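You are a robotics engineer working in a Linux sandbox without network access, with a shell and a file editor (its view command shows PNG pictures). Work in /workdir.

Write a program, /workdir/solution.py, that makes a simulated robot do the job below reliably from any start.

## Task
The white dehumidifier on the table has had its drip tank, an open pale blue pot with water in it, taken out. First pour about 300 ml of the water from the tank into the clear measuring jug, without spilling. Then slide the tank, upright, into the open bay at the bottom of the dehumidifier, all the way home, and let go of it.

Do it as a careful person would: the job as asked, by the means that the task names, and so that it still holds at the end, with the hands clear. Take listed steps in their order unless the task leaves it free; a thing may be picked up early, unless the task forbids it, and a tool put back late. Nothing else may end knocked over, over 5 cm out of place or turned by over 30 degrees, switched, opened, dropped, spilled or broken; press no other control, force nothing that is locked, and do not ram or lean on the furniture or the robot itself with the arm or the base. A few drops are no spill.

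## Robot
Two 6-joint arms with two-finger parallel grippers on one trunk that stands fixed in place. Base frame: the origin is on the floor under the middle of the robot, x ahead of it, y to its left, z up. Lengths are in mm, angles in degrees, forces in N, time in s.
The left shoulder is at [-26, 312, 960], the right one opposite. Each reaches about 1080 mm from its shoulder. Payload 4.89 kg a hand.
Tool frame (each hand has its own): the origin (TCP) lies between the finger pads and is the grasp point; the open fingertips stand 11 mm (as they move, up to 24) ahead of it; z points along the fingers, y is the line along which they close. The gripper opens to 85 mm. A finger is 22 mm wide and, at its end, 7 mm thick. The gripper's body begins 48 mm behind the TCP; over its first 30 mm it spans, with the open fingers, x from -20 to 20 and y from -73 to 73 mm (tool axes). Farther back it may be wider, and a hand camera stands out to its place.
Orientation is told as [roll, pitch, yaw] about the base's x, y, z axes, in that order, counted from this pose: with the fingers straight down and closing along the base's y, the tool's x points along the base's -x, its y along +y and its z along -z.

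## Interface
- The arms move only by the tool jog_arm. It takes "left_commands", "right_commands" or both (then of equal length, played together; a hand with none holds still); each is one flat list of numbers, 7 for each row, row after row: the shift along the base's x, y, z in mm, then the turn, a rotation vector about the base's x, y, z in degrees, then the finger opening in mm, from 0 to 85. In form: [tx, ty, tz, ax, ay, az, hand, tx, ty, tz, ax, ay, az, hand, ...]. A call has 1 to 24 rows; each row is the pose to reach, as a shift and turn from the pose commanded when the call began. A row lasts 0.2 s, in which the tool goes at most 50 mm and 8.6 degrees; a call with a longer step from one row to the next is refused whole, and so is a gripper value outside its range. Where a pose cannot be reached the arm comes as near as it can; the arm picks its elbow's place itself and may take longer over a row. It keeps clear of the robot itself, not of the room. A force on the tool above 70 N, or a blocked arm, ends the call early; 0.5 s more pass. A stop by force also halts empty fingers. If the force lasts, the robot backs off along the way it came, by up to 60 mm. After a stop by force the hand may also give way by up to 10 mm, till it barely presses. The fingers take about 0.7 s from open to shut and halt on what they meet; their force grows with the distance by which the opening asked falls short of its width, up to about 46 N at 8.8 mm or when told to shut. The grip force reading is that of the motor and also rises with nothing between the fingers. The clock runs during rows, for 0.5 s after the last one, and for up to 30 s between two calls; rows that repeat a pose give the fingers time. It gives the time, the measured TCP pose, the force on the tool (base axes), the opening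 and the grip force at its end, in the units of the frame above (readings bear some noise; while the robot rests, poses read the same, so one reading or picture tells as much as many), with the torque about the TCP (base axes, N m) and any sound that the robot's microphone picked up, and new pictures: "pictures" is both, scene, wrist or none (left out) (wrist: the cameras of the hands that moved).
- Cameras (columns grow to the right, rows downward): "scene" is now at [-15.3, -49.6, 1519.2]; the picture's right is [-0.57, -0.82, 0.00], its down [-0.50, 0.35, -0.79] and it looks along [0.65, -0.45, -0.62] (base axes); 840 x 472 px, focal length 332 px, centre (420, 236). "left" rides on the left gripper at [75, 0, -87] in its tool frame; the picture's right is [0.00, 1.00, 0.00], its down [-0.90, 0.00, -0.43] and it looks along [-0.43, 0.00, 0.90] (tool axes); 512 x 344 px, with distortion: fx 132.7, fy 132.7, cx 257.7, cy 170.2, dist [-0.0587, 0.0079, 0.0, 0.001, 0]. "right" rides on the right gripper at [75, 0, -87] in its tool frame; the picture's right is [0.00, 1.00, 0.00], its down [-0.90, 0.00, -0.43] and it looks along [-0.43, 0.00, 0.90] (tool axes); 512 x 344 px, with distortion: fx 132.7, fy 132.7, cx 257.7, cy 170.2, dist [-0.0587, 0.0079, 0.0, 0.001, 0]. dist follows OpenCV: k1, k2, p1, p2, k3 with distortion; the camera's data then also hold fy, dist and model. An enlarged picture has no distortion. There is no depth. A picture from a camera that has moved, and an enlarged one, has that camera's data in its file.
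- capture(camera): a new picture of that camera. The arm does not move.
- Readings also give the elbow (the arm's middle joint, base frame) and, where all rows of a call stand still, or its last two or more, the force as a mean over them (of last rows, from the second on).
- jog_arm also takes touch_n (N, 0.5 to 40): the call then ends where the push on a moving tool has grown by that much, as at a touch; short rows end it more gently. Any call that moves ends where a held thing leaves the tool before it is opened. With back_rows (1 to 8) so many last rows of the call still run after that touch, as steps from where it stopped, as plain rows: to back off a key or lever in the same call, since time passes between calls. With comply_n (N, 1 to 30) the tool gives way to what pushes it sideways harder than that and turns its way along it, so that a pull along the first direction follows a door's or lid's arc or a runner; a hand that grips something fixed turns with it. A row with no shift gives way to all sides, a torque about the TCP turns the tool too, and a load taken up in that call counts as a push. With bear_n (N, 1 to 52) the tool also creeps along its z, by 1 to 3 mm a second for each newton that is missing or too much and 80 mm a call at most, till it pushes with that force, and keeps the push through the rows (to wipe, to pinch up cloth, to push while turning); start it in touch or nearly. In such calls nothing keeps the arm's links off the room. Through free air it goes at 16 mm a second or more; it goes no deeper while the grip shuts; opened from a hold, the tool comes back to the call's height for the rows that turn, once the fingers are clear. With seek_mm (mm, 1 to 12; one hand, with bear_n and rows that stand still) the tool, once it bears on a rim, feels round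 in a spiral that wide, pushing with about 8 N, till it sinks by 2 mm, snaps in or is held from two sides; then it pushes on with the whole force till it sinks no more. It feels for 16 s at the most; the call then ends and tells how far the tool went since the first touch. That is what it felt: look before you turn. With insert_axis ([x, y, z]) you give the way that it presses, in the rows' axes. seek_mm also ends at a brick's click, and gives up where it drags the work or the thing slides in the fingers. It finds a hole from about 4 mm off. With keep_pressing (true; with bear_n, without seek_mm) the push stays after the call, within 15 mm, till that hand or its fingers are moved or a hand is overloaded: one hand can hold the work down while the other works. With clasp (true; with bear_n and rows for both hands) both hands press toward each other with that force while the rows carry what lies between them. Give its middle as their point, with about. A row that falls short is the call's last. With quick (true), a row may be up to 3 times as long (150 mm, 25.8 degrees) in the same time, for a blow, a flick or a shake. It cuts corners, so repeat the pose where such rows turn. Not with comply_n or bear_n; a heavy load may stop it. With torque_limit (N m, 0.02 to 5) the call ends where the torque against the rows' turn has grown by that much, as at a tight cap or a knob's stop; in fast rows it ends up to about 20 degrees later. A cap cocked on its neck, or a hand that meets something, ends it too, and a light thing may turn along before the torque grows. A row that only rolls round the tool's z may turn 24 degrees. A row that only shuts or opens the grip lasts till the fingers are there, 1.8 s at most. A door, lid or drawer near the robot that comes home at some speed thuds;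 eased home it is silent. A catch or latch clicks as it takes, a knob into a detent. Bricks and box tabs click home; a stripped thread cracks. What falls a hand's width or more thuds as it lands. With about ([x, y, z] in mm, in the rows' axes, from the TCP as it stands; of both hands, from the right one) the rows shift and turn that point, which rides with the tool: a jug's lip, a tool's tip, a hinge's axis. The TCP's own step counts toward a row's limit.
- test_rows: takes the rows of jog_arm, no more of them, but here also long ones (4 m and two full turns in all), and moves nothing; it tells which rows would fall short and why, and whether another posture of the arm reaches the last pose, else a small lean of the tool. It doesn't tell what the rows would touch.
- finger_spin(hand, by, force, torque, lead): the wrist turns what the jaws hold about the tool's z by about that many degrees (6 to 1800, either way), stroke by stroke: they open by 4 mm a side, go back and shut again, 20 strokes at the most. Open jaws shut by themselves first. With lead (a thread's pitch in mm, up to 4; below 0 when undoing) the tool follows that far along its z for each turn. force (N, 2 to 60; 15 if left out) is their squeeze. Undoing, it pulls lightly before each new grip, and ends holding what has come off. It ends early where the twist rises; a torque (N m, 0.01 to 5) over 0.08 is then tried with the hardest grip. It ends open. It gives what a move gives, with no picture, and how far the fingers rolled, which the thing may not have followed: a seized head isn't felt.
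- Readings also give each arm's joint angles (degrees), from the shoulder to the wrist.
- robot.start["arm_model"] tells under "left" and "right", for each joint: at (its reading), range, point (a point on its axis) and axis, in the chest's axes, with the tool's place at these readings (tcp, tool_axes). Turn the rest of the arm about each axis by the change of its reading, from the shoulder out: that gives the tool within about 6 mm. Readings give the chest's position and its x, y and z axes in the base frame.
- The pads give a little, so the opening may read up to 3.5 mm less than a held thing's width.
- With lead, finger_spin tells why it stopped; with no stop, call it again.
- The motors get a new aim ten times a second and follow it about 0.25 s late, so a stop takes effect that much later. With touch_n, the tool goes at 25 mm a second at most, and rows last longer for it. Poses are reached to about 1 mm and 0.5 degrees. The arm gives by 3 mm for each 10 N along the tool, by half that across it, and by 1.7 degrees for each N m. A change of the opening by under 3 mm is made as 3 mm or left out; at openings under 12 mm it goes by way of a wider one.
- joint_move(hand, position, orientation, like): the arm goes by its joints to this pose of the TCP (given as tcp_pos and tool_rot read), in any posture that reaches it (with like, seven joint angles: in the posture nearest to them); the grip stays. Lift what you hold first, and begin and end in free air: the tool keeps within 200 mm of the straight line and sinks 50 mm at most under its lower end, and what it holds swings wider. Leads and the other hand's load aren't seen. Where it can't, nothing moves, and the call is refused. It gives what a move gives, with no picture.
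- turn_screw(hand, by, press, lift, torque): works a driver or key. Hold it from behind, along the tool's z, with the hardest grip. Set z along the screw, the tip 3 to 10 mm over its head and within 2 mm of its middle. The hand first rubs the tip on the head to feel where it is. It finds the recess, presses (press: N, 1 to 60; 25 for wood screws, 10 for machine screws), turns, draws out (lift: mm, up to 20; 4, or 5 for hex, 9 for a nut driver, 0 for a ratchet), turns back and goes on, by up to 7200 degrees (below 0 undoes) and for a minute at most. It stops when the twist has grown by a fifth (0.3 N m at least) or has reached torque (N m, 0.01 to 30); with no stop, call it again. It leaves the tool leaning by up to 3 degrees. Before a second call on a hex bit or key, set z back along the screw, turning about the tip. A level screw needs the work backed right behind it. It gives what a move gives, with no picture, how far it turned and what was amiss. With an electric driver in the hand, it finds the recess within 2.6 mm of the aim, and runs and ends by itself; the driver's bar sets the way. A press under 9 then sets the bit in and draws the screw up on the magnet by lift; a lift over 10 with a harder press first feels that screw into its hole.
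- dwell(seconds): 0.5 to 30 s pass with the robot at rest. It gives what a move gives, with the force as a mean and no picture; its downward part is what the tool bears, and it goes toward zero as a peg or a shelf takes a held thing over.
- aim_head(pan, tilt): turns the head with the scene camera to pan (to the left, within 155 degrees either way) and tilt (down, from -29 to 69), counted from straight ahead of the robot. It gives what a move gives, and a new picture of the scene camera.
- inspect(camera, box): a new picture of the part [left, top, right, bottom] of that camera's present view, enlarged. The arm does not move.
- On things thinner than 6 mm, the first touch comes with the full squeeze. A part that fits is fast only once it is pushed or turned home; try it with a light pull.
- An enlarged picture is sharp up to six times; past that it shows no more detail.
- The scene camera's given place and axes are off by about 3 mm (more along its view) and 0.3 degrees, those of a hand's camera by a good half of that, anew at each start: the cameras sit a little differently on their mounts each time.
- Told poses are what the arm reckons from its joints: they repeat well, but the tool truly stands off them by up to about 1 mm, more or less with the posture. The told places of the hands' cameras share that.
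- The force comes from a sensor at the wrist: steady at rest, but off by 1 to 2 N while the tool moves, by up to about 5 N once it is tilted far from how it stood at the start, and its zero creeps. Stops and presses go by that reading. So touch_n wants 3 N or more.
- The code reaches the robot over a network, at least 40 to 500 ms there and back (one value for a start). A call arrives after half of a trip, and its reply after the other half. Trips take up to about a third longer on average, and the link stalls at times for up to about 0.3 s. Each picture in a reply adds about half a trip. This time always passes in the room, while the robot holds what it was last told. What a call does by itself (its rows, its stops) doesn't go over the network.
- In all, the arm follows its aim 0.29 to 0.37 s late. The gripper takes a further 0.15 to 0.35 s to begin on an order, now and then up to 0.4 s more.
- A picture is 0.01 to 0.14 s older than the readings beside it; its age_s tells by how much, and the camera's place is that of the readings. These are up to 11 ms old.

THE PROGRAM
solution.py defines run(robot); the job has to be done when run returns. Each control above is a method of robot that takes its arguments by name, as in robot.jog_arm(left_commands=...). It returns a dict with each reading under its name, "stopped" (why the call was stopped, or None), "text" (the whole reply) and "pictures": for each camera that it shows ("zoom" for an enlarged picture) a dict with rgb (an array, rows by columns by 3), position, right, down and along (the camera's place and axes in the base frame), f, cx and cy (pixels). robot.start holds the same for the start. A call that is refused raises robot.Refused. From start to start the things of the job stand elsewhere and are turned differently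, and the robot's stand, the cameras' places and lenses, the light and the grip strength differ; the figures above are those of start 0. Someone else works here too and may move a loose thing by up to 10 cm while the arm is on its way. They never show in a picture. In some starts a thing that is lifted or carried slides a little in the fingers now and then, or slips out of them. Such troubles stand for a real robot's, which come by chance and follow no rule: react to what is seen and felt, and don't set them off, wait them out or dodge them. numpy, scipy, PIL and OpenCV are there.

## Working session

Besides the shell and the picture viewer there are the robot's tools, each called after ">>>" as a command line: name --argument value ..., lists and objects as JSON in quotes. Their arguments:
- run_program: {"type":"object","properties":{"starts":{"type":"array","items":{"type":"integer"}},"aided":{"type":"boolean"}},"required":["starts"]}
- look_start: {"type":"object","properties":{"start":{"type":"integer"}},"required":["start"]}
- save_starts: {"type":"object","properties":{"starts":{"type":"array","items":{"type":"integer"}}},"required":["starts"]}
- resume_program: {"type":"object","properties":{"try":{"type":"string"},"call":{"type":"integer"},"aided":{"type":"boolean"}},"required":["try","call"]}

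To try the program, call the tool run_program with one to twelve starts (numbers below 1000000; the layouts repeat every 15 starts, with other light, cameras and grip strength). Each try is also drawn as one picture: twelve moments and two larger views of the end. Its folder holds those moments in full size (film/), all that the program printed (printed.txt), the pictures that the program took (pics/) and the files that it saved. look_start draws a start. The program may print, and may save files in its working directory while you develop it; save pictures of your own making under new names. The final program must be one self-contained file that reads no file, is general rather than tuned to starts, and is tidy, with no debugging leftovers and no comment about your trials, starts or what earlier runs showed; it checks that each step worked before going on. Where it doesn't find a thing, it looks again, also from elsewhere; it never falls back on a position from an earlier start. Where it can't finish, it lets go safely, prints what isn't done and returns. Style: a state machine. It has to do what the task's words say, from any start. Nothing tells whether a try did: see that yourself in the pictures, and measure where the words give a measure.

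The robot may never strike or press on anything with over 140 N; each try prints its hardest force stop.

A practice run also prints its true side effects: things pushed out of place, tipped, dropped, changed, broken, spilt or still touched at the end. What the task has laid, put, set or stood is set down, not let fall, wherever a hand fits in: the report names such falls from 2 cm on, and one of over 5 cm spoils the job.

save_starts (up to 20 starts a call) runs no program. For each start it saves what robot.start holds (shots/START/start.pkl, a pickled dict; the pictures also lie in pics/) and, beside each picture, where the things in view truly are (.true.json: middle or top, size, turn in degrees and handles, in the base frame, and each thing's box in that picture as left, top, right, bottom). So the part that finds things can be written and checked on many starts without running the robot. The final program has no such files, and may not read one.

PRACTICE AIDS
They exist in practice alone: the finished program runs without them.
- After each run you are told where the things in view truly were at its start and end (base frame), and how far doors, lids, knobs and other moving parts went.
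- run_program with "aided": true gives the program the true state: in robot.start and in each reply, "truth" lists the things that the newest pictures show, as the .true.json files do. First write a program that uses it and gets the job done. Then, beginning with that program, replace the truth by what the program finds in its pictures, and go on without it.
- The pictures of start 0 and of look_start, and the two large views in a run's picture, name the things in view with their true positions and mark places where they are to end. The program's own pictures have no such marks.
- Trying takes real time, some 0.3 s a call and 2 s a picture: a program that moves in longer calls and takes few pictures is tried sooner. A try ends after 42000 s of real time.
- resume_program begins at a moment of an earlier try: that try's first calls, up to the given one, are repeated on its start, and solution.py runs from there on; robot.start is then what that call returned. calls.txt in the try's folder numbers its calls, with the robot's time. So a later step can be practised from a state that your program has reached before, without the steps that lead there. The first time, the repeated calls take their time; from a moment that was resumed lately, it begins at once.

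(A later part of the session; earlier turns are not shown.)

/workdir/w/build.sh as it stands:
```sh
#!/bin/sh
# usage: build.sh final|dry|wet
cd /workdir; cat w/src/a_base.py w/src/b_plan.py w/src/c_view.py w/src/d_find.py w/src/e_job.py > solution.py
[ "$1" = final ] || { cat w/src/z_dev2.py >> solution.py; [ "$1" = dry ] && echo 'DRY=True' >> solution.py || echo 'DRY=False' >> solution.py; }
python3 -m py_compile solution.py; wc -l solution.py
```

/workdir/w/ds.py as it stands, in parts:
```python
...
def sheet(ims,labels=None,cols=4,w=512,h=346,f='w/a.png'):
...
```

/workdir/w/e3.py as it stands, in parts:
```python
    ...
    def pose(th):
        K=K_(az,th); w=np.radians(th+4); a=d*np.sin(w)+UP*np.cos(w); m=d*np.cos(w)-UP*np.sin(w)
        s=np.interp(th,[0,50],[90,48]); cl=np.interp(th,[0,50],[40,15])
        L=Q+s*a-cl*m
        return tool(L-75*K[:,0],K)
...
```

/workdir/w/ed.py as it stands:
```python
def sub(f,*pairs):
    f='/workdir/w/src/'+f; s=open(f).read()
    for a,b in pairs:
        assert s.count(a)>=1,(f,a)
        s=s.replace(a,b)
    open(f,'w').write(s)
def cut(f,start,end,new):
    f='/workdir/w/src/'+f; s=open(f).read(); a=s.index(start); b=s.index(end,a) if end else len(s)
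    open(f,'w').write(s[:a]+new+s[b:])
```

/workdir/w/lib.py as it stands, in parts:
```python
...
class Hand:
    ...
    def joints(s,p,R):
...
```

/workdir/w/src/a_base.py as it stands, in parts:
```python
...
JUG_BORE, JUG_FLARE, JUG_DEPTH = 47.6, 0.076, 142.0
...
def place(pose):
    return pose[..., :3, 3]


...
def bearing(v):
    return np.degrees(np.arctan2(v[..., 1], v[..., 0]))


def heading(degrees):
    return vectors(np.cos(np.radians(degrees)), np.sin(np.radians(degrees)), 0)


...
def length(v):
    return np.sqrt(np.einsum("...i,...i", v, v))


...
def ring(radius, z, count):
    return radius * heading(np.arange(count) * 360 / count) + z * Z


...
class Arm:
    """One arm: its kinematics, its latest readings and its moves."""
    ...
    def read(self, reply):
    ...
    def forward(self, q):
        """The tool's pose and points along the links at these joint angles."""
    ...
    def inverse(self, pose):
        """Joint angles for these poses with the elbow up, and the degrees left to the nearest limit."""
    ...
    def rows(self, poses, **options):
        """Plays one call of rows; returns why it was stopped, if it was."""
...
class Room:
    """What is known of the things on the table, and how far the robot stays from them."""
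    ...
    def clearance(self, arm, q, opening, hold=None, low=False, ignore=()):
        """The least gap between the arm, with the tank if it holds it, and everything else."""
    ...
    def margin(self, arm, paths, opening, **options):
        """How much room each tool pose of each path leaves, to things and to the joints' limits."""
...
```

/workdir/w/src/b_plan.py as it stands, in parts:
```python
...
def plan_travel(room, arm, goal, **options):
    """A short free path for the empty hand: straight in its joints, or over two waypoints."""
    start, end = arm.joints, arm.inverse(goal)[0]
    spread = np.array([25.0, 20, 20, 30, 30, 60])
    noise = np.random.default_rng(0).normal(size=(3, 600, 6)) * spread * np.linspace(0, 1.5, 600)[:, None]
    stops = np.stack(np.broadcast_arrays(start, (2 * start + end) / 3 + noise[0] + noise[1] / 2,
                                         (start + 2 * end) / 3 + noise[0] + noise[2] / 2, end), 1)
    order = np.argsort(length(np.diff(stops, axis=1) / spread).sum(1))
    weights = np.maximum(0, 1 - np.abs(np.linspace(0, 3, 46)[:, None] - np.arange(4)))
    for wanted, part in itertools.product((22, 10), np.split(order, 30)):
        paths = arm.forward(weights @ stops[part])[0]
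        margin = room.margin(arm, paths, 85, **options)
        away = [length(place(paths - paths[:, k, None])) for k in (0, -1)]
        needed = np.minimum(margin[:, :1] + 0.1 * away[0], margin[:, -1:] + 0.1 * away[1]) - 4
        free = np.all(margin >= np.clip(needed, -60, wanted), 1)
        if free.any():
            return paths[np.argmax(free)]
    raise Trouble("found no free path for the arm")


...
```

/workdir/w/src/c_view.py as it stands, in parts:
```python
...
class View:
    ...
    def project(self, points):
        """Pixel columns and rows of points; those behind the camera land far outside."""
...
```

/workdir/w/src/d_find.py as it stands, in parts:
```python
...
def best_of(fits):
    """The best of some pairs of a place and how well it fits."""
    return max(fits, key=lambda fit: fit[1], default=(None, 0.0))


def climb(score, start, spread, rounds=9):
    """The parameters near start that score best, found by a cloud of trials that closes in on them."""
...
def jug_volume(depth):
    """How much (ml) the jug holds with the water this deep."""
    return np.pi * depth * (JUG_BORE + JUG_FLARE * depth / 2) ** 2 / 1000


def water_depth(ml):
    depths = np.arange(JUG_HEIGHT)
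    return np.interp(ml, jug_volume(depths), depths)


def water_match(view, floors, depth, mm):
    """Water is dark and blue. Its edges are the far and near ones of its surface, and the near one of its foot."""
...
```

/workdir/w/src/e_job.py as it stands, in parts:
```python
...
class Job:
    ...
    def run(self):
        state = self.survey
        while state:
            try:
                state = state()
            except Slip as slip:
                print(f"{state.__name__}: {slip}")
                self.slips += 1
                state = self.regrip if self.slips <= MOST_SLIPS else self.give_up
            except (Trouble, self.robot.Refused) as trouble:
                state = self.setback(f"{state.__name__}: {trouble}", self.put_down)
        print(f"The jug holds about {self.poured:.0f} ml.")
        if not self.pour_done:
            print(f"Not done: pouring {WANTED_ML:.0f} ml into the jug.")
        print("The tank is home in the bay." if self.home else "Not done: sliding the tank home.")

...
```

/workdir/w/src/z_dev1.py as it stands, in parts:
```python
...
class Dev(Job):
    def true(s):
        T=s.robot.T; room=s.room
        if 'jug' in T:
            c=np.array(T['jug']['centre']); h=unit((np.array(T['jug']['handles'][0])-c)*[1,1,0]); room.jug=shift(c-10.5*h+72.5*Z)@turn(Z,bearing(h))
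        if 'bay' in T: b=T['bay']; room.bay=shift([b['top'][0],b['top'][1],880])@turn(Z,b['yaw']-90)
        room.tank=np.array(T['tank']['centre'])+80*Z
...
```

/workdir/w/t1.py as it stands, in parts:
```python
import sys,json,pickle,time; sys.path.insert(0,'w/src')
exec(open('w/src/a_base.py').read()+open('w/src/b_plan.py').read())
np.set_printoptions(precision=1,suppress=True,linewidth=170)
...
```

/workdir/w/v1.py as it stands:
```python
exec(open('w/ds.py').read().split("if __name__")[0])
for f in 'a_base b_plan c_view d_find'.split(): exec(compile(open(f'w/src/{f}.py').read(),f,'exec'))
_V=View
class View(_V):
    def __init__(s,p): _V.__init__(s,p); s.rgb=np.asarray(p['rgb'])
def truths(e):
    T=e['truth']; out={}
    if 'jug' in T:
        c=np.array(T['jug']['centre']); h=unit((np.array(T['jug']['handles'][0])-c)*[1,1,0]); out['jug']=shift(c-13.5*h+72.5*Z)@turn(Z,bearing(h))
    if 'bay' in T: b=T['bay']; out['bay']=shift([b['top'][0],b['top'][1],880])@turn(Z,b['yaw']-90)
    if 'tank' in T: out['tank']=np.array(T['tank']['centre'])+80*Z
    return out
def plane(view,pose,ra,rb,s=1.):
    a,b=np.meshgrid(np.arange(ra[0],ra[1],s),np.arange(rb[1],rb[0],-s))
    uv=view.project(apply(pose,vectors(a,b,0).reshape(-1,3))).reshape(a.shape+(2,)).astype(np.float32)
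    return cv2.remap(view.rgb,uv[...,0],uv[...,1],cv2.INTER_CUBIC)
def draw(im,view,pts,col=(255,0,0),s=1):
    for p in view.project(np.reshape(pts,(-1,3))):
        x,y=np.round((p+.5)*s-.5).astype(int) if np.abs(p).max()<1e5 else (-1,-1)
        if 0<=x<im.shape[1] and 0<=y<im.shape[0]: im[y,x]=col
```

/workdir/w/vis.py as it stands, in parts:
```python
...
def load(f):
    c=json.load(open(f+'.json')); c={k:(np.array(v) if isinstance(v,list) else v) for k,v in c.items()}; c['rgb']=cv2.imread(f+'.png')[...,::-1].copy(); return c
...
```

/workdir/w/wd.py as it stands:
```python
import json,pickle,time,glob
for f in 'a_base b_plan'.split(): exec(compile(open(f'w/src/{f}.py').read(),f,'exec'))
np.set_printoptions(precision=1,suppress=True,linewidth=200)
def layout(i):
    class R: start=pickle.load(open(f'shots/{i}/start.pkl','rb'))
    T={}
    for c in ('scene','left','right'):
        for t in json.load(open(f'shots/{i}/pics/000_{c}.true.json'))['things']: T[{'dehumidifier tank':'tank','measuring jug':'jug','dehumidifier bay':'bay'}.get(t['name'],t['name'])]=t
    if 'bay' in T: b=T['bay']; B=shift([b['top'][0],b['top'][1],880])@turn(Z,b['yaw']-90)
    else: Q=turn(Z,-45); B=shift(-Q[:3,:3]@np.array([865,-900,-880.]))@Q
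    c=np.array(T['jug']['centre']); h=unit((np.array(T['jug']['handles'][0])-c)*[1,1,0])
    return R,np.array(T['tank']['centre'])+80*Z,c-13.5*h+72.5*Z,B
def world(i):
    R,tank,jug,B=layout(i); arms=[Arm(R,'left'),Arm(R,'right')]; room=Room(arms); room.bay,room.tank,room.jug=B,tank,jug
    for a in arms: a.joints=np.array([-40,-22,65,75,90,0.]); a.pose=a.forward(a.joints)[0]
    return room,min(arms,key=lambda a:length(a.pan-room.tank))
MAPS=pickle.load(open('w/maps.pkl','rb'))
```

View /workdir/runs/026_start303/pics/000_right.png

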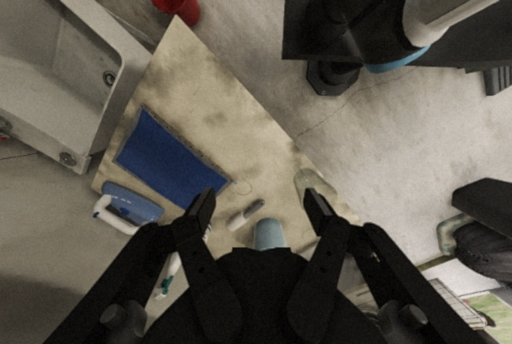

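```bash
cd /workdir && cat > w/s303.py <<'E'
exec(open('w/wd.py').read())
import sys,os
SJ=np.array([[pan, -22.0, 65.0, 75.0, 90.0, 0.0] for pan in (-40, -10, -70)])
bad=0; rows=[]; seen={}
for i in sorted(map(int,os.listdir('shots'))):
    class R: start=pickle.load(open(f'shots/{i}/start.pkl','rb'))
    arms=[Arm(R,'left'),Arm(R,'right')]; room=Room(arms); true=Room(arms)
    try:
        _,true.tank,true.jug,true.bay=layout(i)
        key=tuple(np.round(np.r_[true.tank,true.jug,place(true.bay)]/5)); seen.setdefault(i%15,set()).add(key)
    except KeyError as e: print(i,'not in view',e); _,true.tank,true.jug,true.bay=layout(i%15)
    rows.append(np.r_[R.start['chest position'],np.degrees(R.start['chest axes'][0][1])])
    for a in sorted(arms,key=lambda arm: -abs(place(arm.pose)[1])):
        m=room.margin(a,a.pose[None,None],85)[0,0]; fk=length(place(a.forward(a.joints)[0])-place(a.pose)); ik=np.abs(a.inverse(a.pose)[0]-a.joints).max()
        try:
            p=plan_travel(room,a,a.forward(SJ[0])[0]); t=true.clearance(a,a.inverse(p)[0],85); res=f'len{length(np.diff(place(p),axis=0)).sum():.0f} true{t[0]:.0f}/{t.min():.0f}'
        except Trouble as e: res='FAIL'; t=np.zeros(1)
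        if m<0 or t.min()<25 or ik>2 or fk>3: print(i,i%15,a.name,place(a.pose).round(),a.joints.round(),f'm{m:.0f} fk{fk:.0f} ik{ik:.0f}',res)
        a.joints=SJ[0]; a.pose=a.forward(SJ[0])[0]
print({k:len(v) for k,v in seen.items()}); print(np.min(rows,0),np.max(rows,0))
E
python3 w/s303.py
```

```text
22 7 right [ 462. -432. 1282.] [-21. -11.  79.  68.  90. -21.] m-10 fk0 ik0 len237 true42/42
23 8 right [ 427. -456. 1294.] [-27. -15.  80.  65.  90. -27.] m-5 fk0 ik0 len209 true42/42
25 10 right [ 399. -523. 1262.] [-39. -19.  88.  69.  90. -39.] m-41 fk0 ik0 len229 true42/42
28 13 right [ 152. -794. 1260.] [-96. -15.  85.  70.  90. -96.] m-142 fk0 ik0 FAIL
44 14 right [ 309. -468. 1273.] [-43. -32.  92.  60.  90. -43.] m20 fk0 ik0 len239 true20/20
303 3 right [ 413. -642. 1267.] [-51. -10.  80.  70.  90. -51.] m-134 fk0 ik0 FAIL
401 11 left [ 418.  506. 1294.] [-35. -15.  80.  65.  90. -35.] m-39 fk0 ik0 len199 true42/42
428 8 right [ 431. -468. 1259.] [-28. -16.  86.  70.  90. -29.] m-18 fk1 ik0 len240 true42/42
452 2 right [ 448. -490. 1280.] [-30. -13.  81.  68.  90. -30.] m-45 fk0 ik0 len221 true42/42
458 8 right [ 474. -459. 1256.] [-24. -11.  83.  72.  90. -24.] m-38 fk0 ik0 len258 true42/42
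463 13 right [ 173. -813. 1259.] [-93. -12.  83.  71.  90. -93.] m-143 fk0 ik0 FAIL
479 14 right [ 410. -513. 1289.] [-37. -16.  82.  65.  90. -37.] m-40 fk0 ik0 len202 true42/42
{0: 1, 1: 1, 2: 1, 3: 2, 4: 1, 5: 2, 6: 1, 7: 1, 8: 2, 9: 2, 10: 1, 11: 1, 12: 1, 13: 1, 14: 1}
[ -0.3  -0.3 959.8  -0. ] [  0.2   0.2 960.2   0. ]
```

```bash
cd /workdir && python3 - <<'E'
exec(open('w/ed.py').read())
sub('b_plan.py',('np.clip(needed, -60, wanted)','np.clip(needed, -500, wanted)'),
('''    """A short free path for the empty hand: straight in its joints, or over two waypoints."""
''','''    """A short free path for the empty hand: straight in its joints, or over two waypoints.

    Where an end of the path leaves less room than wanted, the room has to grow from there.
    """
'''))
E
python3 w/s303.py | grep -v "m-\?[0-9][0-9]\? "; python3 - <<'E'
exec(open('w/wd.py').read())
import os
for L in (3,5,8,9):
    A=np.array([np.r_[t[:2],j[:2],place(b)[:2]] for _,t,j,b in [layout(i) for i in map(int,os.listdir('shots')) if i%15==L]]); print(L,np.ptp(A,axis=0))
E
ls runs/026_start302/pics | tr '\n' ' '; ls runs/026_start302/film; cat runs/026_start302/calls.txt | cut -c1-90 | sed -n 55,90p
```

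```text
28 13 right [ 152. -794. 1260.] [-96. -15.  85.  70.  90. -96.] m-142 fk0 ik0 len451 true42/42
303 3 right [ 413. -642. 1267.] [-51. -10.  80.  70.  90. -51.] m-134 fk0 ik0 len255 true42/42
463 13 right [ 173. -813. 1259.] [-93. -12.  83.  71.  90. -93.] m-143 fk0 ik0 len451 true42/42
{0: 1, 1: 1, 2: 1, 3: 2, 4: 1, 5: 2, 6: 1, 7: 1, 8: 2, 9: 2, 10: 1, 11: 1, 12: 1, 13: 1, 14: 1}
[ -0.3  -0.3 959.8  -0. ] [  0.2   0.2 960.2   0. ]
3 [0.  0.  1.1 0.2 0.  0. ]
5 [   0.     0.     0.1    1.1 1046.3 1379. ]
8 [0. 1. 0. 0. 0. 0.]
9 [ 0.   0.   0.   0.  34.7 35. ]
000_left.json 000_left.png 000_right.json 000_right.png 000_scene.json 000_scene.png 004_left.json 004_left.png 005_right.json 005_right.png 007_right.json 007_right.png 008_zoom.json 008_zoom.png 011_zoom.json 011_zoom.png 013_zoom.json 013_zoom.png 016_right.json 016_right.png 018_right.json 018_right.png 021_zoom.json 021_zoom.png 023_right.json 023_right.png 031_right.json 031_right.png 037_right.json 037_right.png 042_right.json 042_right.png 045_right.json 045_right.png 051_right.json 051_right.png 055_right.json 055_right.png 061_right.json 061_right.png 072_right.json 072_right.png 076_right.json 076_right.png 082_right.json 082_right.png 083_zoom.json 083_zoom.png 088_right.json 088_right.png 093_right.json 093_right.png 102_right.json 102_right.png 106_right.json 106_right.png 111_right.json 111_right.png 112_zoom.json 112_zoom.png 121_zoom.json 121_zoom.png 123_zoom.json 123_zoom.png 125_right.json 125_right.png 129_zoom.json 129_zoom.png 134_right.json 134_right.png 137_right.json 137_right.png 152_zoom.json 152_zoom.png 00_0s.png
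01_22s.png
02_46s.png
03_60s.png
04_87s.png
05_108s.png
06_138s.png
07_163s.png
08_200s.png
09_225s.png
10_266s.png
11_304s.png
55 131.6 s jog_arm
56 131.8 s capture
57 138.0 s jog_arm
58 142.6 s jog_arm
59 142.8 s capture
60 145.4 s jog_arm
61 147.8 s jog_arm
62 150.2 s jog_arm
63 152.7 s jog_arm
64 152.8 s capture
65 153.5 s inspect
66 159.2 s jog_arm
67 163.4 s jog_arm
68 163.6 s capture
69 165.7 s jog_arm
70 169.7 s jog_arm
71 173.5 s jog_arm
72 173.6 s capture
73 176.5 s jog_arm
74 181.1 s jog_arm
75 185.8 s jog_arm
76 190.4 s dwell
77 195.2 s jog_arm
78 200.0 s jog_arm
79 200.2 s capture
80 206.6 s jog_arm
81 211.2 s jog_arm
82 211.4 s capture
83 214.0 s jog_arm
84 216.4 s jog_arm
85 218.8 s jog_arm
86 221.2 s jog_arm
87 221.4 s capture
88 222.0 s inspect
89 225.3 s jog_arm
90 228.9 s jog_arm
```

View /workdir/runs/026_start300/film.png

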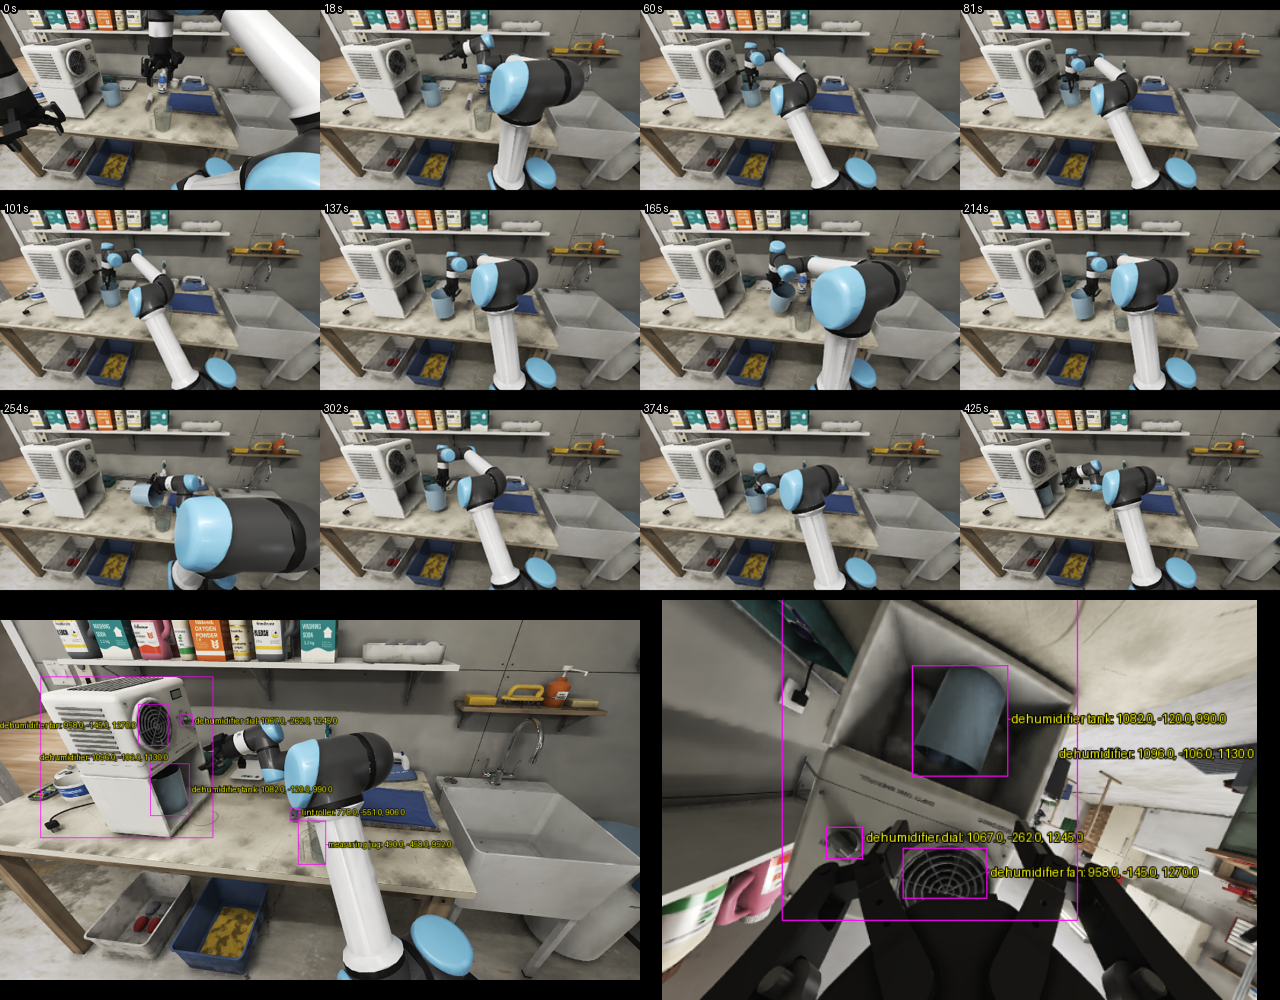

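```bash
cd /workdir && cat runs/026_start302/pics/112_zoom.json | cut -c1-600; cat > w/lev.py <<'E'
"""last level picture of each try, with rings for 250/300/350 ml on the jug fitted from its true place"""
exec(open('w/v1.py').read())
import json,os
ns={}; exec(open('w/wd.py').read(),ns)
ims=[];L=[]
for d in sorted(sum([glob.glob(f'runs/{p}') for p in sys.argv[1:]],[])):
    n=int(d.split('start')[1]); jug=ns['layout'](n%15)[2]; best=None
    for f in sorted(glob.glob(d+'/pics/*_zoom.json')):
        p=json.load(open(f)); p=p.get('camera',p) if isinstance(p.get('camera'),dict) else p
        p['rgb']=cv2.imread(f[:-4]+'png')[...,::-1]; v=View(p); c=v.project((jug-120*Z)[None])[0]/v.size
        if np.all(np.abs(c-.5)<.3) and v.eye[2]<1215 and 150<length((v.eye-jug)[:2])<300: best=v,f
    if not best: print(d,'none'); continue
    v,f=best; floor=jug-JUG_DEPTH*Z; fits=[]
    for ml in range(140,461,40):
        st,sp=np.append(floor,water_depth(ml)),np.array([4.,4,2,2])
        sc=lambda t,mm:water_match(v,t[:,:3],t[:,3],mm)-((t[:,2]-floor[2])/30)**2
        for mm in (1.5,.5): st=climb(lambda t:sc(t,mm),st,sp); sp=sp/3
        fits.append((st,sc(st[None],1)[0]))
    st,q=best_of(fits); im=v.rgb.copy()
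    for ml,col in ((250,(0,0,255)),(300,(255,0,0)),(350,(0,160,0))):
        h=water_depth(ml); a=bearing(v.eye-floor)+180+np.r_[np.arange(-70,-25,.5),np.arange(25,70,.5)]; draw(im,v,st[:3]+heading(a)*(JUG_BORE+JUG_FLARE*h)+h*Z,col)
    px=v.project(st[:3]+np.vstack([ring(60,0,20),ring(60,55,20)])); lo=np.maximum(px.min(0),0).astype(int); hi=px.max(0).astype(int)
    ims.append(im[lo[1]:hi[1],lo[0]:hi[0]]); L.append(f'{n}: {jug_volume(st[3]):.0f} ml'); print(L[-1],f'fit {q:.2f}',os.path.basename(f),(st[:3]-floor).round(1))
sheet(ims,L,cols=min(4,len(ims)) if len(ims)>6 else 3,w=400,h=340)
E
python3 w/lev.py '026_*'
```

```text
{"position": [738.6, -474.5, 1129.7], "right": [-0.9949, -0.0846, -0.0559], "down": [-0.1005, 0.8991, 0.4259], "along": [0.0143, 0.4294, -0.903], "f": 400.6, "cx": -266.6, "cy": 316.2, "age_s": 0.064}
300: 306 ml fit 0.60 132_zoom.json [ 0.5  0.8 -2.4]
301: 303 ml fit 0.58 108_zoom.json [0.2 0.1 1.2]
302: 291 ml fit 0.54 112_zoom.json [-2.9 -0.3  0. ]
runs/026_start303 none
304: 307 ml fit 0.49 109_zoom.json [ 1.1  1.4 -1. ]
305: 303 ml fit 0.60 114_zoom.json [ 0.1 -2.5  0.5]
```

View /workdir/w/a.png

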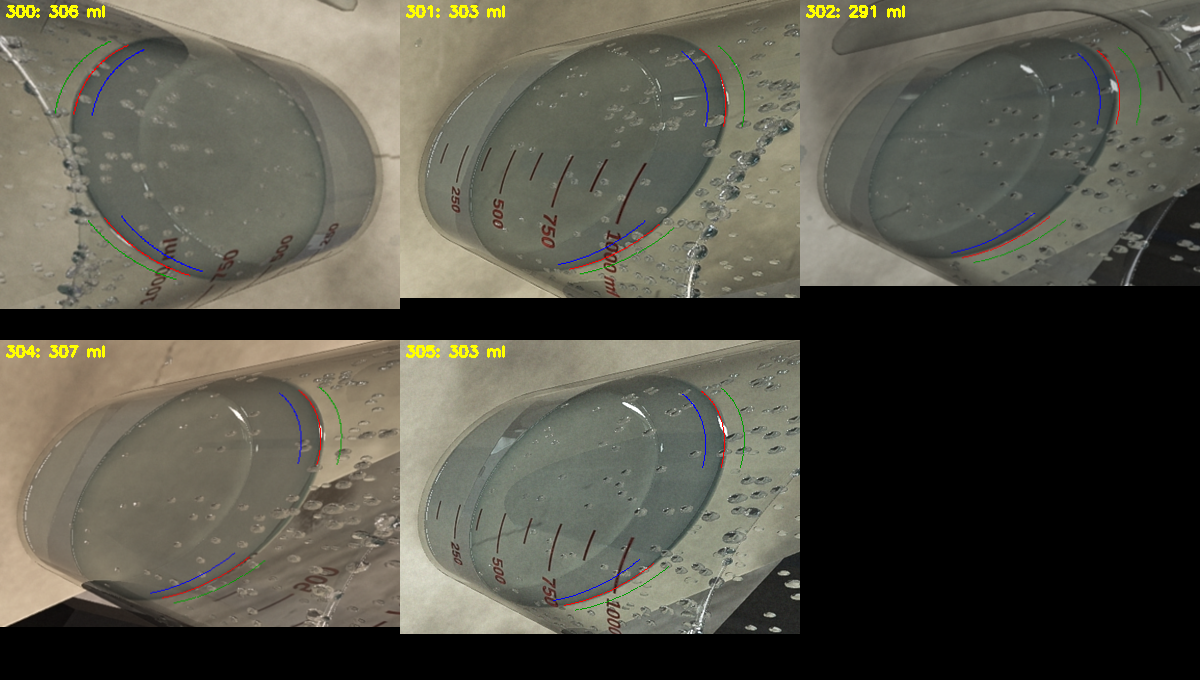

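```bash
cd /workdir && python3 - <<'E'
exec(open('w/ed.py').read())
sub('e_job.py',('''        if not self.pour_done:
            print(f"Not done''','''        if not self.pour_done or abs(self.missing) > 40:
            print(f"Not done'''))
E
sh w/build.sh final; cat > w/lint.py <<'E'
import ast,re,collections
s=open('solution.py').read(); t=ast.parse(s)
loads=collections.Counter([n.id for n in ast.walk(t) if isinstance(n,ast.Name) and isinstance(n.ctx,ast.Load)]+[n.attr for n in ast.walk(t) if isinstance(n,ast.Attribute) and isinstance(n.ctx,ast.Load)])
for n in ast.walk(t):
    names=[]
    if isinstance(n,(ast.FunctionDef,ast.ClassDef)): names=[n.name]
    if isinstance(n,(ast.Import,ast.ImportFrom)): names=[a.asname or a.name for a in n.names]
    if isinstance(n,ast.Name) and isinstance(n.ctx,ast.Store): names=[n.id]
    if isinstance(n,ast.Attribute) and isinstance(n.ctx,ast.Store): names=[n.attr]
    for k in names:
        if not loads[k] and k not in('_','__init__'): print('unused',k,n.lineno)
    if isinstance(n,ast.FunctionDef):
        L={m.id for m in ast.walk(n) if isinstance(m,ast.Name) and isinstance(m.ctx,ast.Load)}
        for k in [a.arg for a in n.args.args]+[m.id for m in ast.walk(n) if isinstance(m,ast.Name) and isinstance(m.ctx,ast.Store)]:
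            if k not in L and k not in('_','self'): print('unused local',n.name,k)
print([i+1 for i,l in enumerate(s.split('\n')) if len(l)>120 or l!=l.rstrip()])
E
python3 w/lint.py; rm -rf keep/src_027; cp -r w/src keep/src_027
```

```text
1361 solution.py
unused time 175
[]
```

>>> run_program --starts '[463,306,307,308,309,310,311,312,314,318]'

```text
start 463: the program ran to its end; ended at 295 s after 118 calls; force stops 0; side effects: none; picture: runs/032_start463/film.png
truly, at the start (base frame, mm): dehumidifier tank middle [383.0, -963.0, 960.0], turned 14.0 degrees; measuring jug middle [225.0, -704.0, 952.0], turned -77.0 degrees; dehumidifier bay top [615.0, -850.0, 910.0], turned -90.0 degrees; lint roller middle [110.0, -940.0, 906.0], turned -90.0 degrees; detergent bottle cap middle [20.0, -1160.0, 1068.0], turned 180.0 degrees
truly, at the end (base frame, mm): dehumidifier tank middle [631.0, -852.0, 990.0], turned 14.0 degrees; measuring jug middle [225.0, -704.0, 952.0], turned -77.0 degrees; driver charger middle [-230.0, 3380.0, 936.0], turned 0.0 degrees; dehumidifier fan middle [525.0, -780.0, 1270.0], turned to 0.0 degrees (shut 0.0, open 360.0); dehumidifier dial middle [519.0, -940.0, 1245.0], turned to 0.0 degrees (shut 0.0, open 120.0); dehumidifier middle [650.0, -850.0, 1130.0], turned -90.0 degrees; oxygen powder box middle [482.0, -1199.0, 1495.0], turned -179.0 degrees
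truly, parts that move: dehumidifier fan turns from 0 (shut) to 360 (open) degrees: -0 at the start, -0 to -0 on the way, 0 at the end; dehumidifier dial turns from 0 (shut) to 120 (open) degrees: 0 at the start, 0 to 0 on the way, 0 at the end; stain spray trigger turns from 0 (shut) to 20 (open) degrees: -0 at the start, -0 to -0 on the way, -0 at the end; laundry scale tare button slides from 0 (shut) to 2 (open) mm: -0 at the start, -0 to -0 on the way, -0 at the end
The jug holds about 298 ml.
The tank is home in the bay.

start 306: the program ran to its end; ended at 392 s after 162 calls; force stops 0; side effects: none; picture: runs/032_start306/film.png
truly, at the start (base frame, mm): dehumidifier tank middle [695.0, -377.0, 960.0], turned 8.0 degrees; measuring jug middle [297.0, -668.0, 952.0], turned 132.0 degrees; dehumidifier bay top [930.0, -272.0, 910.0], turned -45.0 degrees
truly, at the end (base frame, mm): dehumidifier tank middle [940.0, -261.0, 990.0], turned -80.0 degrees; measuring jug middle [297.0, -668.0, 952.0], turned 132.0 degrees; dehumidifier fan middle [817.0, -286.0, 1270.0], turned to 0.0 degrees (shut 0.0, open 360.0); dehumidifier dial middle [926.0, -403.0, 1245.0], turned to 0.0 degrees (shut 0.0, open 120.0); dehumidifier middle [955.0, -247.0, 1130.0], turned -45.0 degrees
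truly, parts that move: dehumidifier fan turns from 0 (shut) to 360 (open) degrees: -0 at the start, -0 to -0 on the way, 0 at the end; dehumidifier dial turns from 0 (shut) to 120 (open) degrees: 0 at the start, 0 to 0 on the way, 0 at the end; laundry scale tare button slides from 0 (shut) to 2 (open) mm: -0 at the start, -0 to -0 on the way, -0 at the end
pick: the tank has slid 39 mm in the fingers
pour: the tank has slid 39 mm in the fingers
The jug holds about 300 ml.
The tank is home in the bay.

start 307: the program ran to its end; ended at 306 s after 122 calls; force stops 0; side effects: none; picture: runs/032_start307/film.png
truly, at the start (base frame, mm): dehumidifier tank middle [960.0, -390.0, 960.0], turned 160.0 degrees; measuring jug middle [444.0, -483.0, 952.0], turned 166.0 degrees; dehumidifier bay top [1071.0, -130.0, 910.0], turned -45.0 degrees
truly, at the end (base frame, mm): dehumidifier tank middle [1083.0, -121.0, 990.0], turned 174.0 degrees; measuring jug middle [444.0, -483.0, 952.0], turned 166.0 degrees; dehumidifier dial middle [1067.0, -262.0, 1245.0], turned to 0.0 degrees (shut 0.0, open 120.0); dehumidifier fan middle [958.0, -145.0, 1270.0], turned to 0.0 degrees (shut 0.0, open 360.0); dehumidifier middle [1096.0, -106.0, 1130.0], turned -45.0 degrees; lint roller middle [778.0, -551.0, 906.0], turned -45.0 degrees
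truly, parts that move: dehumidifier fan turns from 0 (shut) to 360 (open) degrees: -0 at the start, -0 to -0 on the way, 0 at the end; dehumidifier dial turns from 0 (shut) to 120 (open) degrees: 0 at the start, 0 to 0 on the way, 0 at the end; laundry scale tare button slides from 0 (shut) to 2 (open) mm: -0 at the start, -0 to -0 on the way, -0 at the end
The jug holds about 307 ml.
The tank is home in the bay.

start 308: the program ran to its end; ended at 243 s after 97 calls; force stops 0; side effects: none; picture: runs/032_start308/film.png
truly, at the start (base frame, mm): dehumidifier tank middle [813.0, -312.0, 960.0], turned 47.0 degrees; measuring jug middle [475.0, -434.0, 952.0], turned -159.0 degrees; dehumidifier bay top [1036.0, -166.0, 910.0], turned -45.0 degrees
truly, at the end (base frame, mm): dehumidifier tank middle [1048.0, -155.0, 990.0], turned 88.0 degrees; measuring jug middle [475.0, -434.0, 952.0], turned -159.0 degrees; dehumidifier fan middle [923.0, -180.0, 1270.0], turned to -0.0 degrees (shut 0.0, open 360.0); dehumidifier dial middle [1032.0, -297.0, 1245.0], turned to 0.0 degrees (shut 0.0, open 120.0); dehumidifier middle [1061.0, -141.0, 1130.0], turned -45.0 degrees
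truly, parts that move: dehumidifier fan turns from 0 (shut) to 360 (open) degrees: -0 at the start, -0 to -0 on the way, -0 at the end; dehumidifier dial turns from 0 (shut) to 120 (open) degrees: 0 at the start, 0 to 0 on the way, 0 at the end; laundry scale tare button slides from 0 (shut) to 2 (open) mm: -0 at the start, -0 to -0 on the way, -0 at the end
The jug holds about 290 ml.
The tank is home in the bay.

start 309: the program ran to its end; ended at 342 s after 118 calls; force stops 0; side effects: none; picture: runs/032_start309/film.png
truly, at the start (base frame, mm): dehumidifier tank middle [278.0, 1098.0, 960.0], turned -15.0 degrees; measuring jug middle [200.0, 742.0, 952.0], turned 145.0 degrees
truly, at the end (base frame, mm): dehumidifier tank middle [-23.0, 1223.0, 990.0], turned -7.0 degrees; measuring jug middle [200.0, 742.0, 952.0], turned 145.0 degrees; dehumidifier fan middle [4.0, 1100.0, 1270.0], turned to 0.0 degrees (shut 0.0, open 360.0); dehumidifier dial middle [121.0, 1208.0, 1245.0], turned to 0.0 degrees (shut 0.0, open 120.0); dehumidifier middle [-35.0, 1237.0, 1130.0], turned 45.0 degrees
truly, parts that move: dehumidifier fan turns from 0 (shut) to 360 (open) degrees: -0 at the start, -0 to -0 on the way, 0 at the end; dehumidifier dial turns from 0 (shut) to 120 (open) degrees: 0 at the start, 0 to 0 on the way, 0 at the end; stain spray trigger turns from 0 (shut) to 20 (open) degrees: -0 at the start, -0 to -0 on the way, -0 at the end; laundry scale tare button slides from 0 (shut) to 2 (open) mm: -0 at the start, -0 to -0 on the way, -0 at the end
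The jug holds about 300 ml.
The tank is home in the bay.

start 310: the program ran to its end; ended at 493 s after 221 calls; force stops 0; side effects: none; picture: runs/032_start310/film.png
truly, at the start (base frame, mm): dehumidifier tank middle [844.0, -459.0, 960.0], turned -124.0 degrees; measuring jug middle [376.0, -611.0, 952.0], turned 113.0 degrees; dehumidifier bay top [1001.0, -201.0, 910.0], turned -45.0 degrees; driver charger middle [-2589.0, 2191.0, 936.0], turned 45.0 degrees
truly, at the end (base frame, mm): dehumidifier tank middle [1011.0, -191.0, 990.0], turned 19.0 degrees; measuring jug middle [376.0, -611.0, 952.0], turned 113.0 degrees; driver charger middle [-2589.0, 2191.0, 936.0], turned 45.0 degrees; dehumidifier fan middle [888.0, -215.0, 1270.0], turned to 0.0 degrees (shut 0.0, open 360.0); dehumidifier dial middle [996.0, -333.0, 1245.0], turned to 0.0 degrees (shut 0.0, open 120.0); dehumidifier middle [1025.0, -176.0, 1130.0], turned -45.0 degrees
truly, parts that move: dehumidifier fan turns from 0 (shut) to 360 (open) degrees: -0 at the start, -0 to -0 on the way, 0 at the end; dehumidifier dial turns from 0 (shut) to 120 (open) degrees: 0 at the start, 0 to 0 on the way, 0 at the end; laundry scale tare button slides from 0 (shut) to 2 (open) mm: -0 at the start, -0 to -0 on the way, -0 at the end
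measure: the tank has slid 46 mm in the fingers
pour: the tank has slid 44 mm in the fingers
pour: the tank has slid 33 mm in the fingers
pick: the tank has slid 28 mm in the fingers
The jug holds about 307 ml.
The tank is home in the bay.

start 311: the program ran to its end; ended at 300 s after 126 calls; force stops 0; side effects: none; picture: runs/032_start311/film.png
truly, at the start (base frame, mm): dehumidifier tank middle [884.0, 510.0, 960.0], turned 14.0 degrees; measuring jug middle [721.0, 170.0, 952.0], turned 111.0 degrees; dehumidifier bay top [850.0, 865.0, 910.0], turned 0.0 degrees
truly, at the end (base frame, mm): dehumidifier tank middle [843.0, 880.0, 990.0], turned 64.0 degrees; measuring jug middle [721.0, 170.0, 952.0], turned 111.0 degrees; dehumidifier fan middle [780.0, 775.0, 1270.0], turned to -0.0 degrees (shut 0.0, open 360.0); dehumidifier middle [850.0, 900.0, 1130.0], turned 0.0 degrees
truly, parts that move: dehumidifier fan turns from 0 (shut) to 360 (open) degrees: -0 at the start, -0 to -0 on the way, -0 at the end; dehumidifier dial turns from 0 (shut) to 120 (open) degrees: 0 at the start, 0 to 0 on the way, 0 at the end; laundry scale tare button slides from 0 (shut) to 2 (open) mm: -0 at the start, -0 to -0 on the way, -0 at the end; stain spray trigger turns from 0 (shut) to 20 (open) degrees: -0 at the start, -0 to -0 on the way, -0 at the end
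The tank does not seem to stand where it was.
The tank does not seem to stand where it was.
The jug holds about 305 ml.
The tank is home in the bay.

start 312: the program ran to its end; ended at 308 s after 122 calls; force stops 0; side effects: none; picture: runs/032_start312/film.png
truly, at the start (base frame, mm): dehumidifier tank middle [974.0, -364.0, 960.0], turned 129.0 degrees; measuring jug middle [448.0, -479.0, 952.0], turned -101.0 degrees; dehumidifier bay top [1071.0, -131.0, 910.0], turned -45.0 degrees
truly, at the end (base frame, mm): dehumidifier tank middle [1080.0, -118.0, 990.0], turned 145.0 degrees; measuring jug middle [448.0, -479.0, 952.0], turned -101.0 degrees; dehumidifier fan middle [958.0, -145.0, 1270.0], turned to -0.0 degrees (shut 0.0, open 360.0); dehumidifier dial middle [1067.0, -262.0, 1245.0], turned to 0.0 degrees (shut 0.0, open 120.0); dehumidifier middle [1096.0, -106.0, 1130.0], turned -45.0 degrees; lint roller middle [778.0, -552.0, 906.0], turned -45.0 degrees
truly, parts that move: dehumidifier fan turns from 0 (shut) to 360 (open) degrees: -0 at the start, -0 to -0 on the way, -0 at the end; dehumidifier dial turns from 0 (shut) to 120 (open) degrees: 0 at the start, 0 to 0 on the way, 0 at the end; laundry scale tare button slides from 0 (shut) to 2 (open) mm: -0 at the start, -0 to -0 on the way, -0 at the end
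The jug holds about 298 ml.
The tank is home in the bay.

start 314: the program ran to its end; ended at 310 s after 123 calls; force stops 0; side effects: none; picture: runs/032_start314/film.png
truly, at the start (base frame, mm): dehumidifier tank middle [825.0, -457.0, 960.0], turned -90.0 degrees; measuring jug middle [388.0, -512.0, 952.0], turned -141.0 degrees; dehumidifier bay top [930.0, -272.0, 910.0], turned -45.0 degrees
truly, at the end (base frame, mm): dehumidifier tank middle [940.0, -259.0, 990.0], turned -71.0 degrees; measuring jug middle [388.0, -512.0, 952.0], turned -141.0 degrees; dehumidifier fan middle [817.0, -286.0, 1270.0], turned to -0.0 degrees (shut 0.0, open 360.0); dehumidifier dial middle [926.0, -404.0, 1245.0], turned to 0.0 degrees (shut 0.0, open 120.0); dehumidifier middle [955.0, -247.0, 1130.0], turned -45.0 degrees
truly, parts that move: dehumidifier fan turns from 0 (shut) to 360 (open) degrees: -0 at the start, -0 to -0 on the way, -0 at the end; dehumidifier dial turns from 0 (shut) to 120 (open) degrees: 0 at the start, 0 to 0 on the way, 0 at the end; laundry scale tare button slides from 0 (shut) to 2 (open) mm: -0 at the start, -0 to -0 on the way, -0 at the end
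The jug holds about 310 ml.
The tank is home in the bay.

start 318: the program ran to its end; ended at 379 s after 148 calls; force stops 0; side effects: none; picture: runs/032_start318/film.png
truly, at the start (base frame, mm): dehumidifier tank middle [889.0, -589.0, 960.0], turned -92.0 degrees; measuring jug middle [593.0, -456.0, 952.0], turned -141.0 degrees; dehumidifier bay top [1071.0, -272.0, 910.0], turned -45.0 degrees
truly, at the end (base frame, mm): dehumidifier tank middle [1081.0, -259.0, 990.0], turned -75.0 degrees; measuring jug middle [593.0, -456.0, 952.0], turned -141.0 degrees; dehumidifier fan middle [958.0, -286.0, 1270.0], turned to -0.0 degrees (shut 0.0, open 360.0); dehumidifier dial middle [1067.0, -403.0, 1245.0], turned to 0.0 degrees (shut 0.0, open 120.0); dehumidifier middle [1096.0, -247.0, 1130.0], turned -45.0 degrees; static spray can middle [1129.0, -688.0, 1505.0], turned -134.0 degrees
truly, parts that move: dehumidifier fan turns from 0 (shut) to 360 (open) degrees: -0 at the start, -0 to -0 on the way, -0 at the end; dehumidifier dial turns from 0 (shut) to 120 (open) degrees: 0 at the start, 0 to 0 on the way, 0 at the end; laundry scale tare button slides from 0 (shut) to 2 (open) mm: -0 at the start, -0 to -0 on the way, -0 at the end
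measure: the tank sits too low in the fingers for pouring
The jug holds about 293 ml.
The tank is home in the bay.
```

```bash
cd /workdir; cp solution.py keep/solution_032.py; python3 w/lev.py '032_*'; cp w/a.png w/lev.png; cat runs/032_start311/calls.txt | awk '{printf "%s:%s ",$1,substr($4,1,3)}' | sed 's/[0-9]*:jog //g'; echo; ls runs/032_start311/pics/*.png | xargs -n1 basename | tr '\n' ' '
```

```text
306: 302 ml fit 0.55 157_zoom.json [ 2.  -0.  -0.1]
307: 306 ml fit 0.55 111_zoom.json [-0.  -0.7 -2.7]
308: 290 ml fit 0.50 082_zoom.json [ 1.6  0.3 -0.7]
309: 300 ml fit 0.57 109_zoom.json [ 2.1 -1.2 -2. ]
310: 306 ml fit 0.63 224_zoom.json [-2.2 -3.3 -1.9]
311: 308 ml fit 0.49 111_zoom.json [ 2.8 -1.2 -2.1]
312: 299 ml fit 0.55 112_zoom.json [-1.6  3.1  0.2]
314: 312 ml fit 0.46 115_zoom.json [-0.1  0.5  1.1]
318: 294 ml fit 0.36 145_zoom.json [ 0.1  2.9 -2. ]
463: 300 ml fit 0.45 107_zoom.json [ 3.2 -0.5 -0. ]
3:cap 4:cap 6:cap 7:ins 9:ins 11:ins 13:cap 15:cap 17:ins 19:cap 25:ins 30:cap 34:cap 36:cap 41:cap 44:cap 48:cap 53:dwe 56:cap 59:cap 64:cap 65:ins 68:cap 72:cap 76:dwe 79:cap 82:cap 87:cap 88:ins 95:ins 97:ins 99:cap 102:ins 107:cap 109:cap 122:ins 124:ins 126:ins 
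000_left.png 000_right.png 000_scene.png 004_left.png 005_right.png 007_left.png 008_zoom.png 011_zoom.png 013_zoom.png 016_left.png 018_left.png 021_zoom.png 023_left.png 031_zoom.png 037_left.png 042_left.png 045_left.png 051_left.png 055_left.png 061_left.png 072_left.png 076_left.png 082_left.png 083_zoom.png 087_left.png 092_left.png 101_left.png 105_left.png 110_left.png 111_zoom.png 120_zoom.png 122_zoom.png 124_left.png 128_zoom.png 133_left.png 136_left.png 151_zoom.png 153_zoom.png 155_zoom.png 
```

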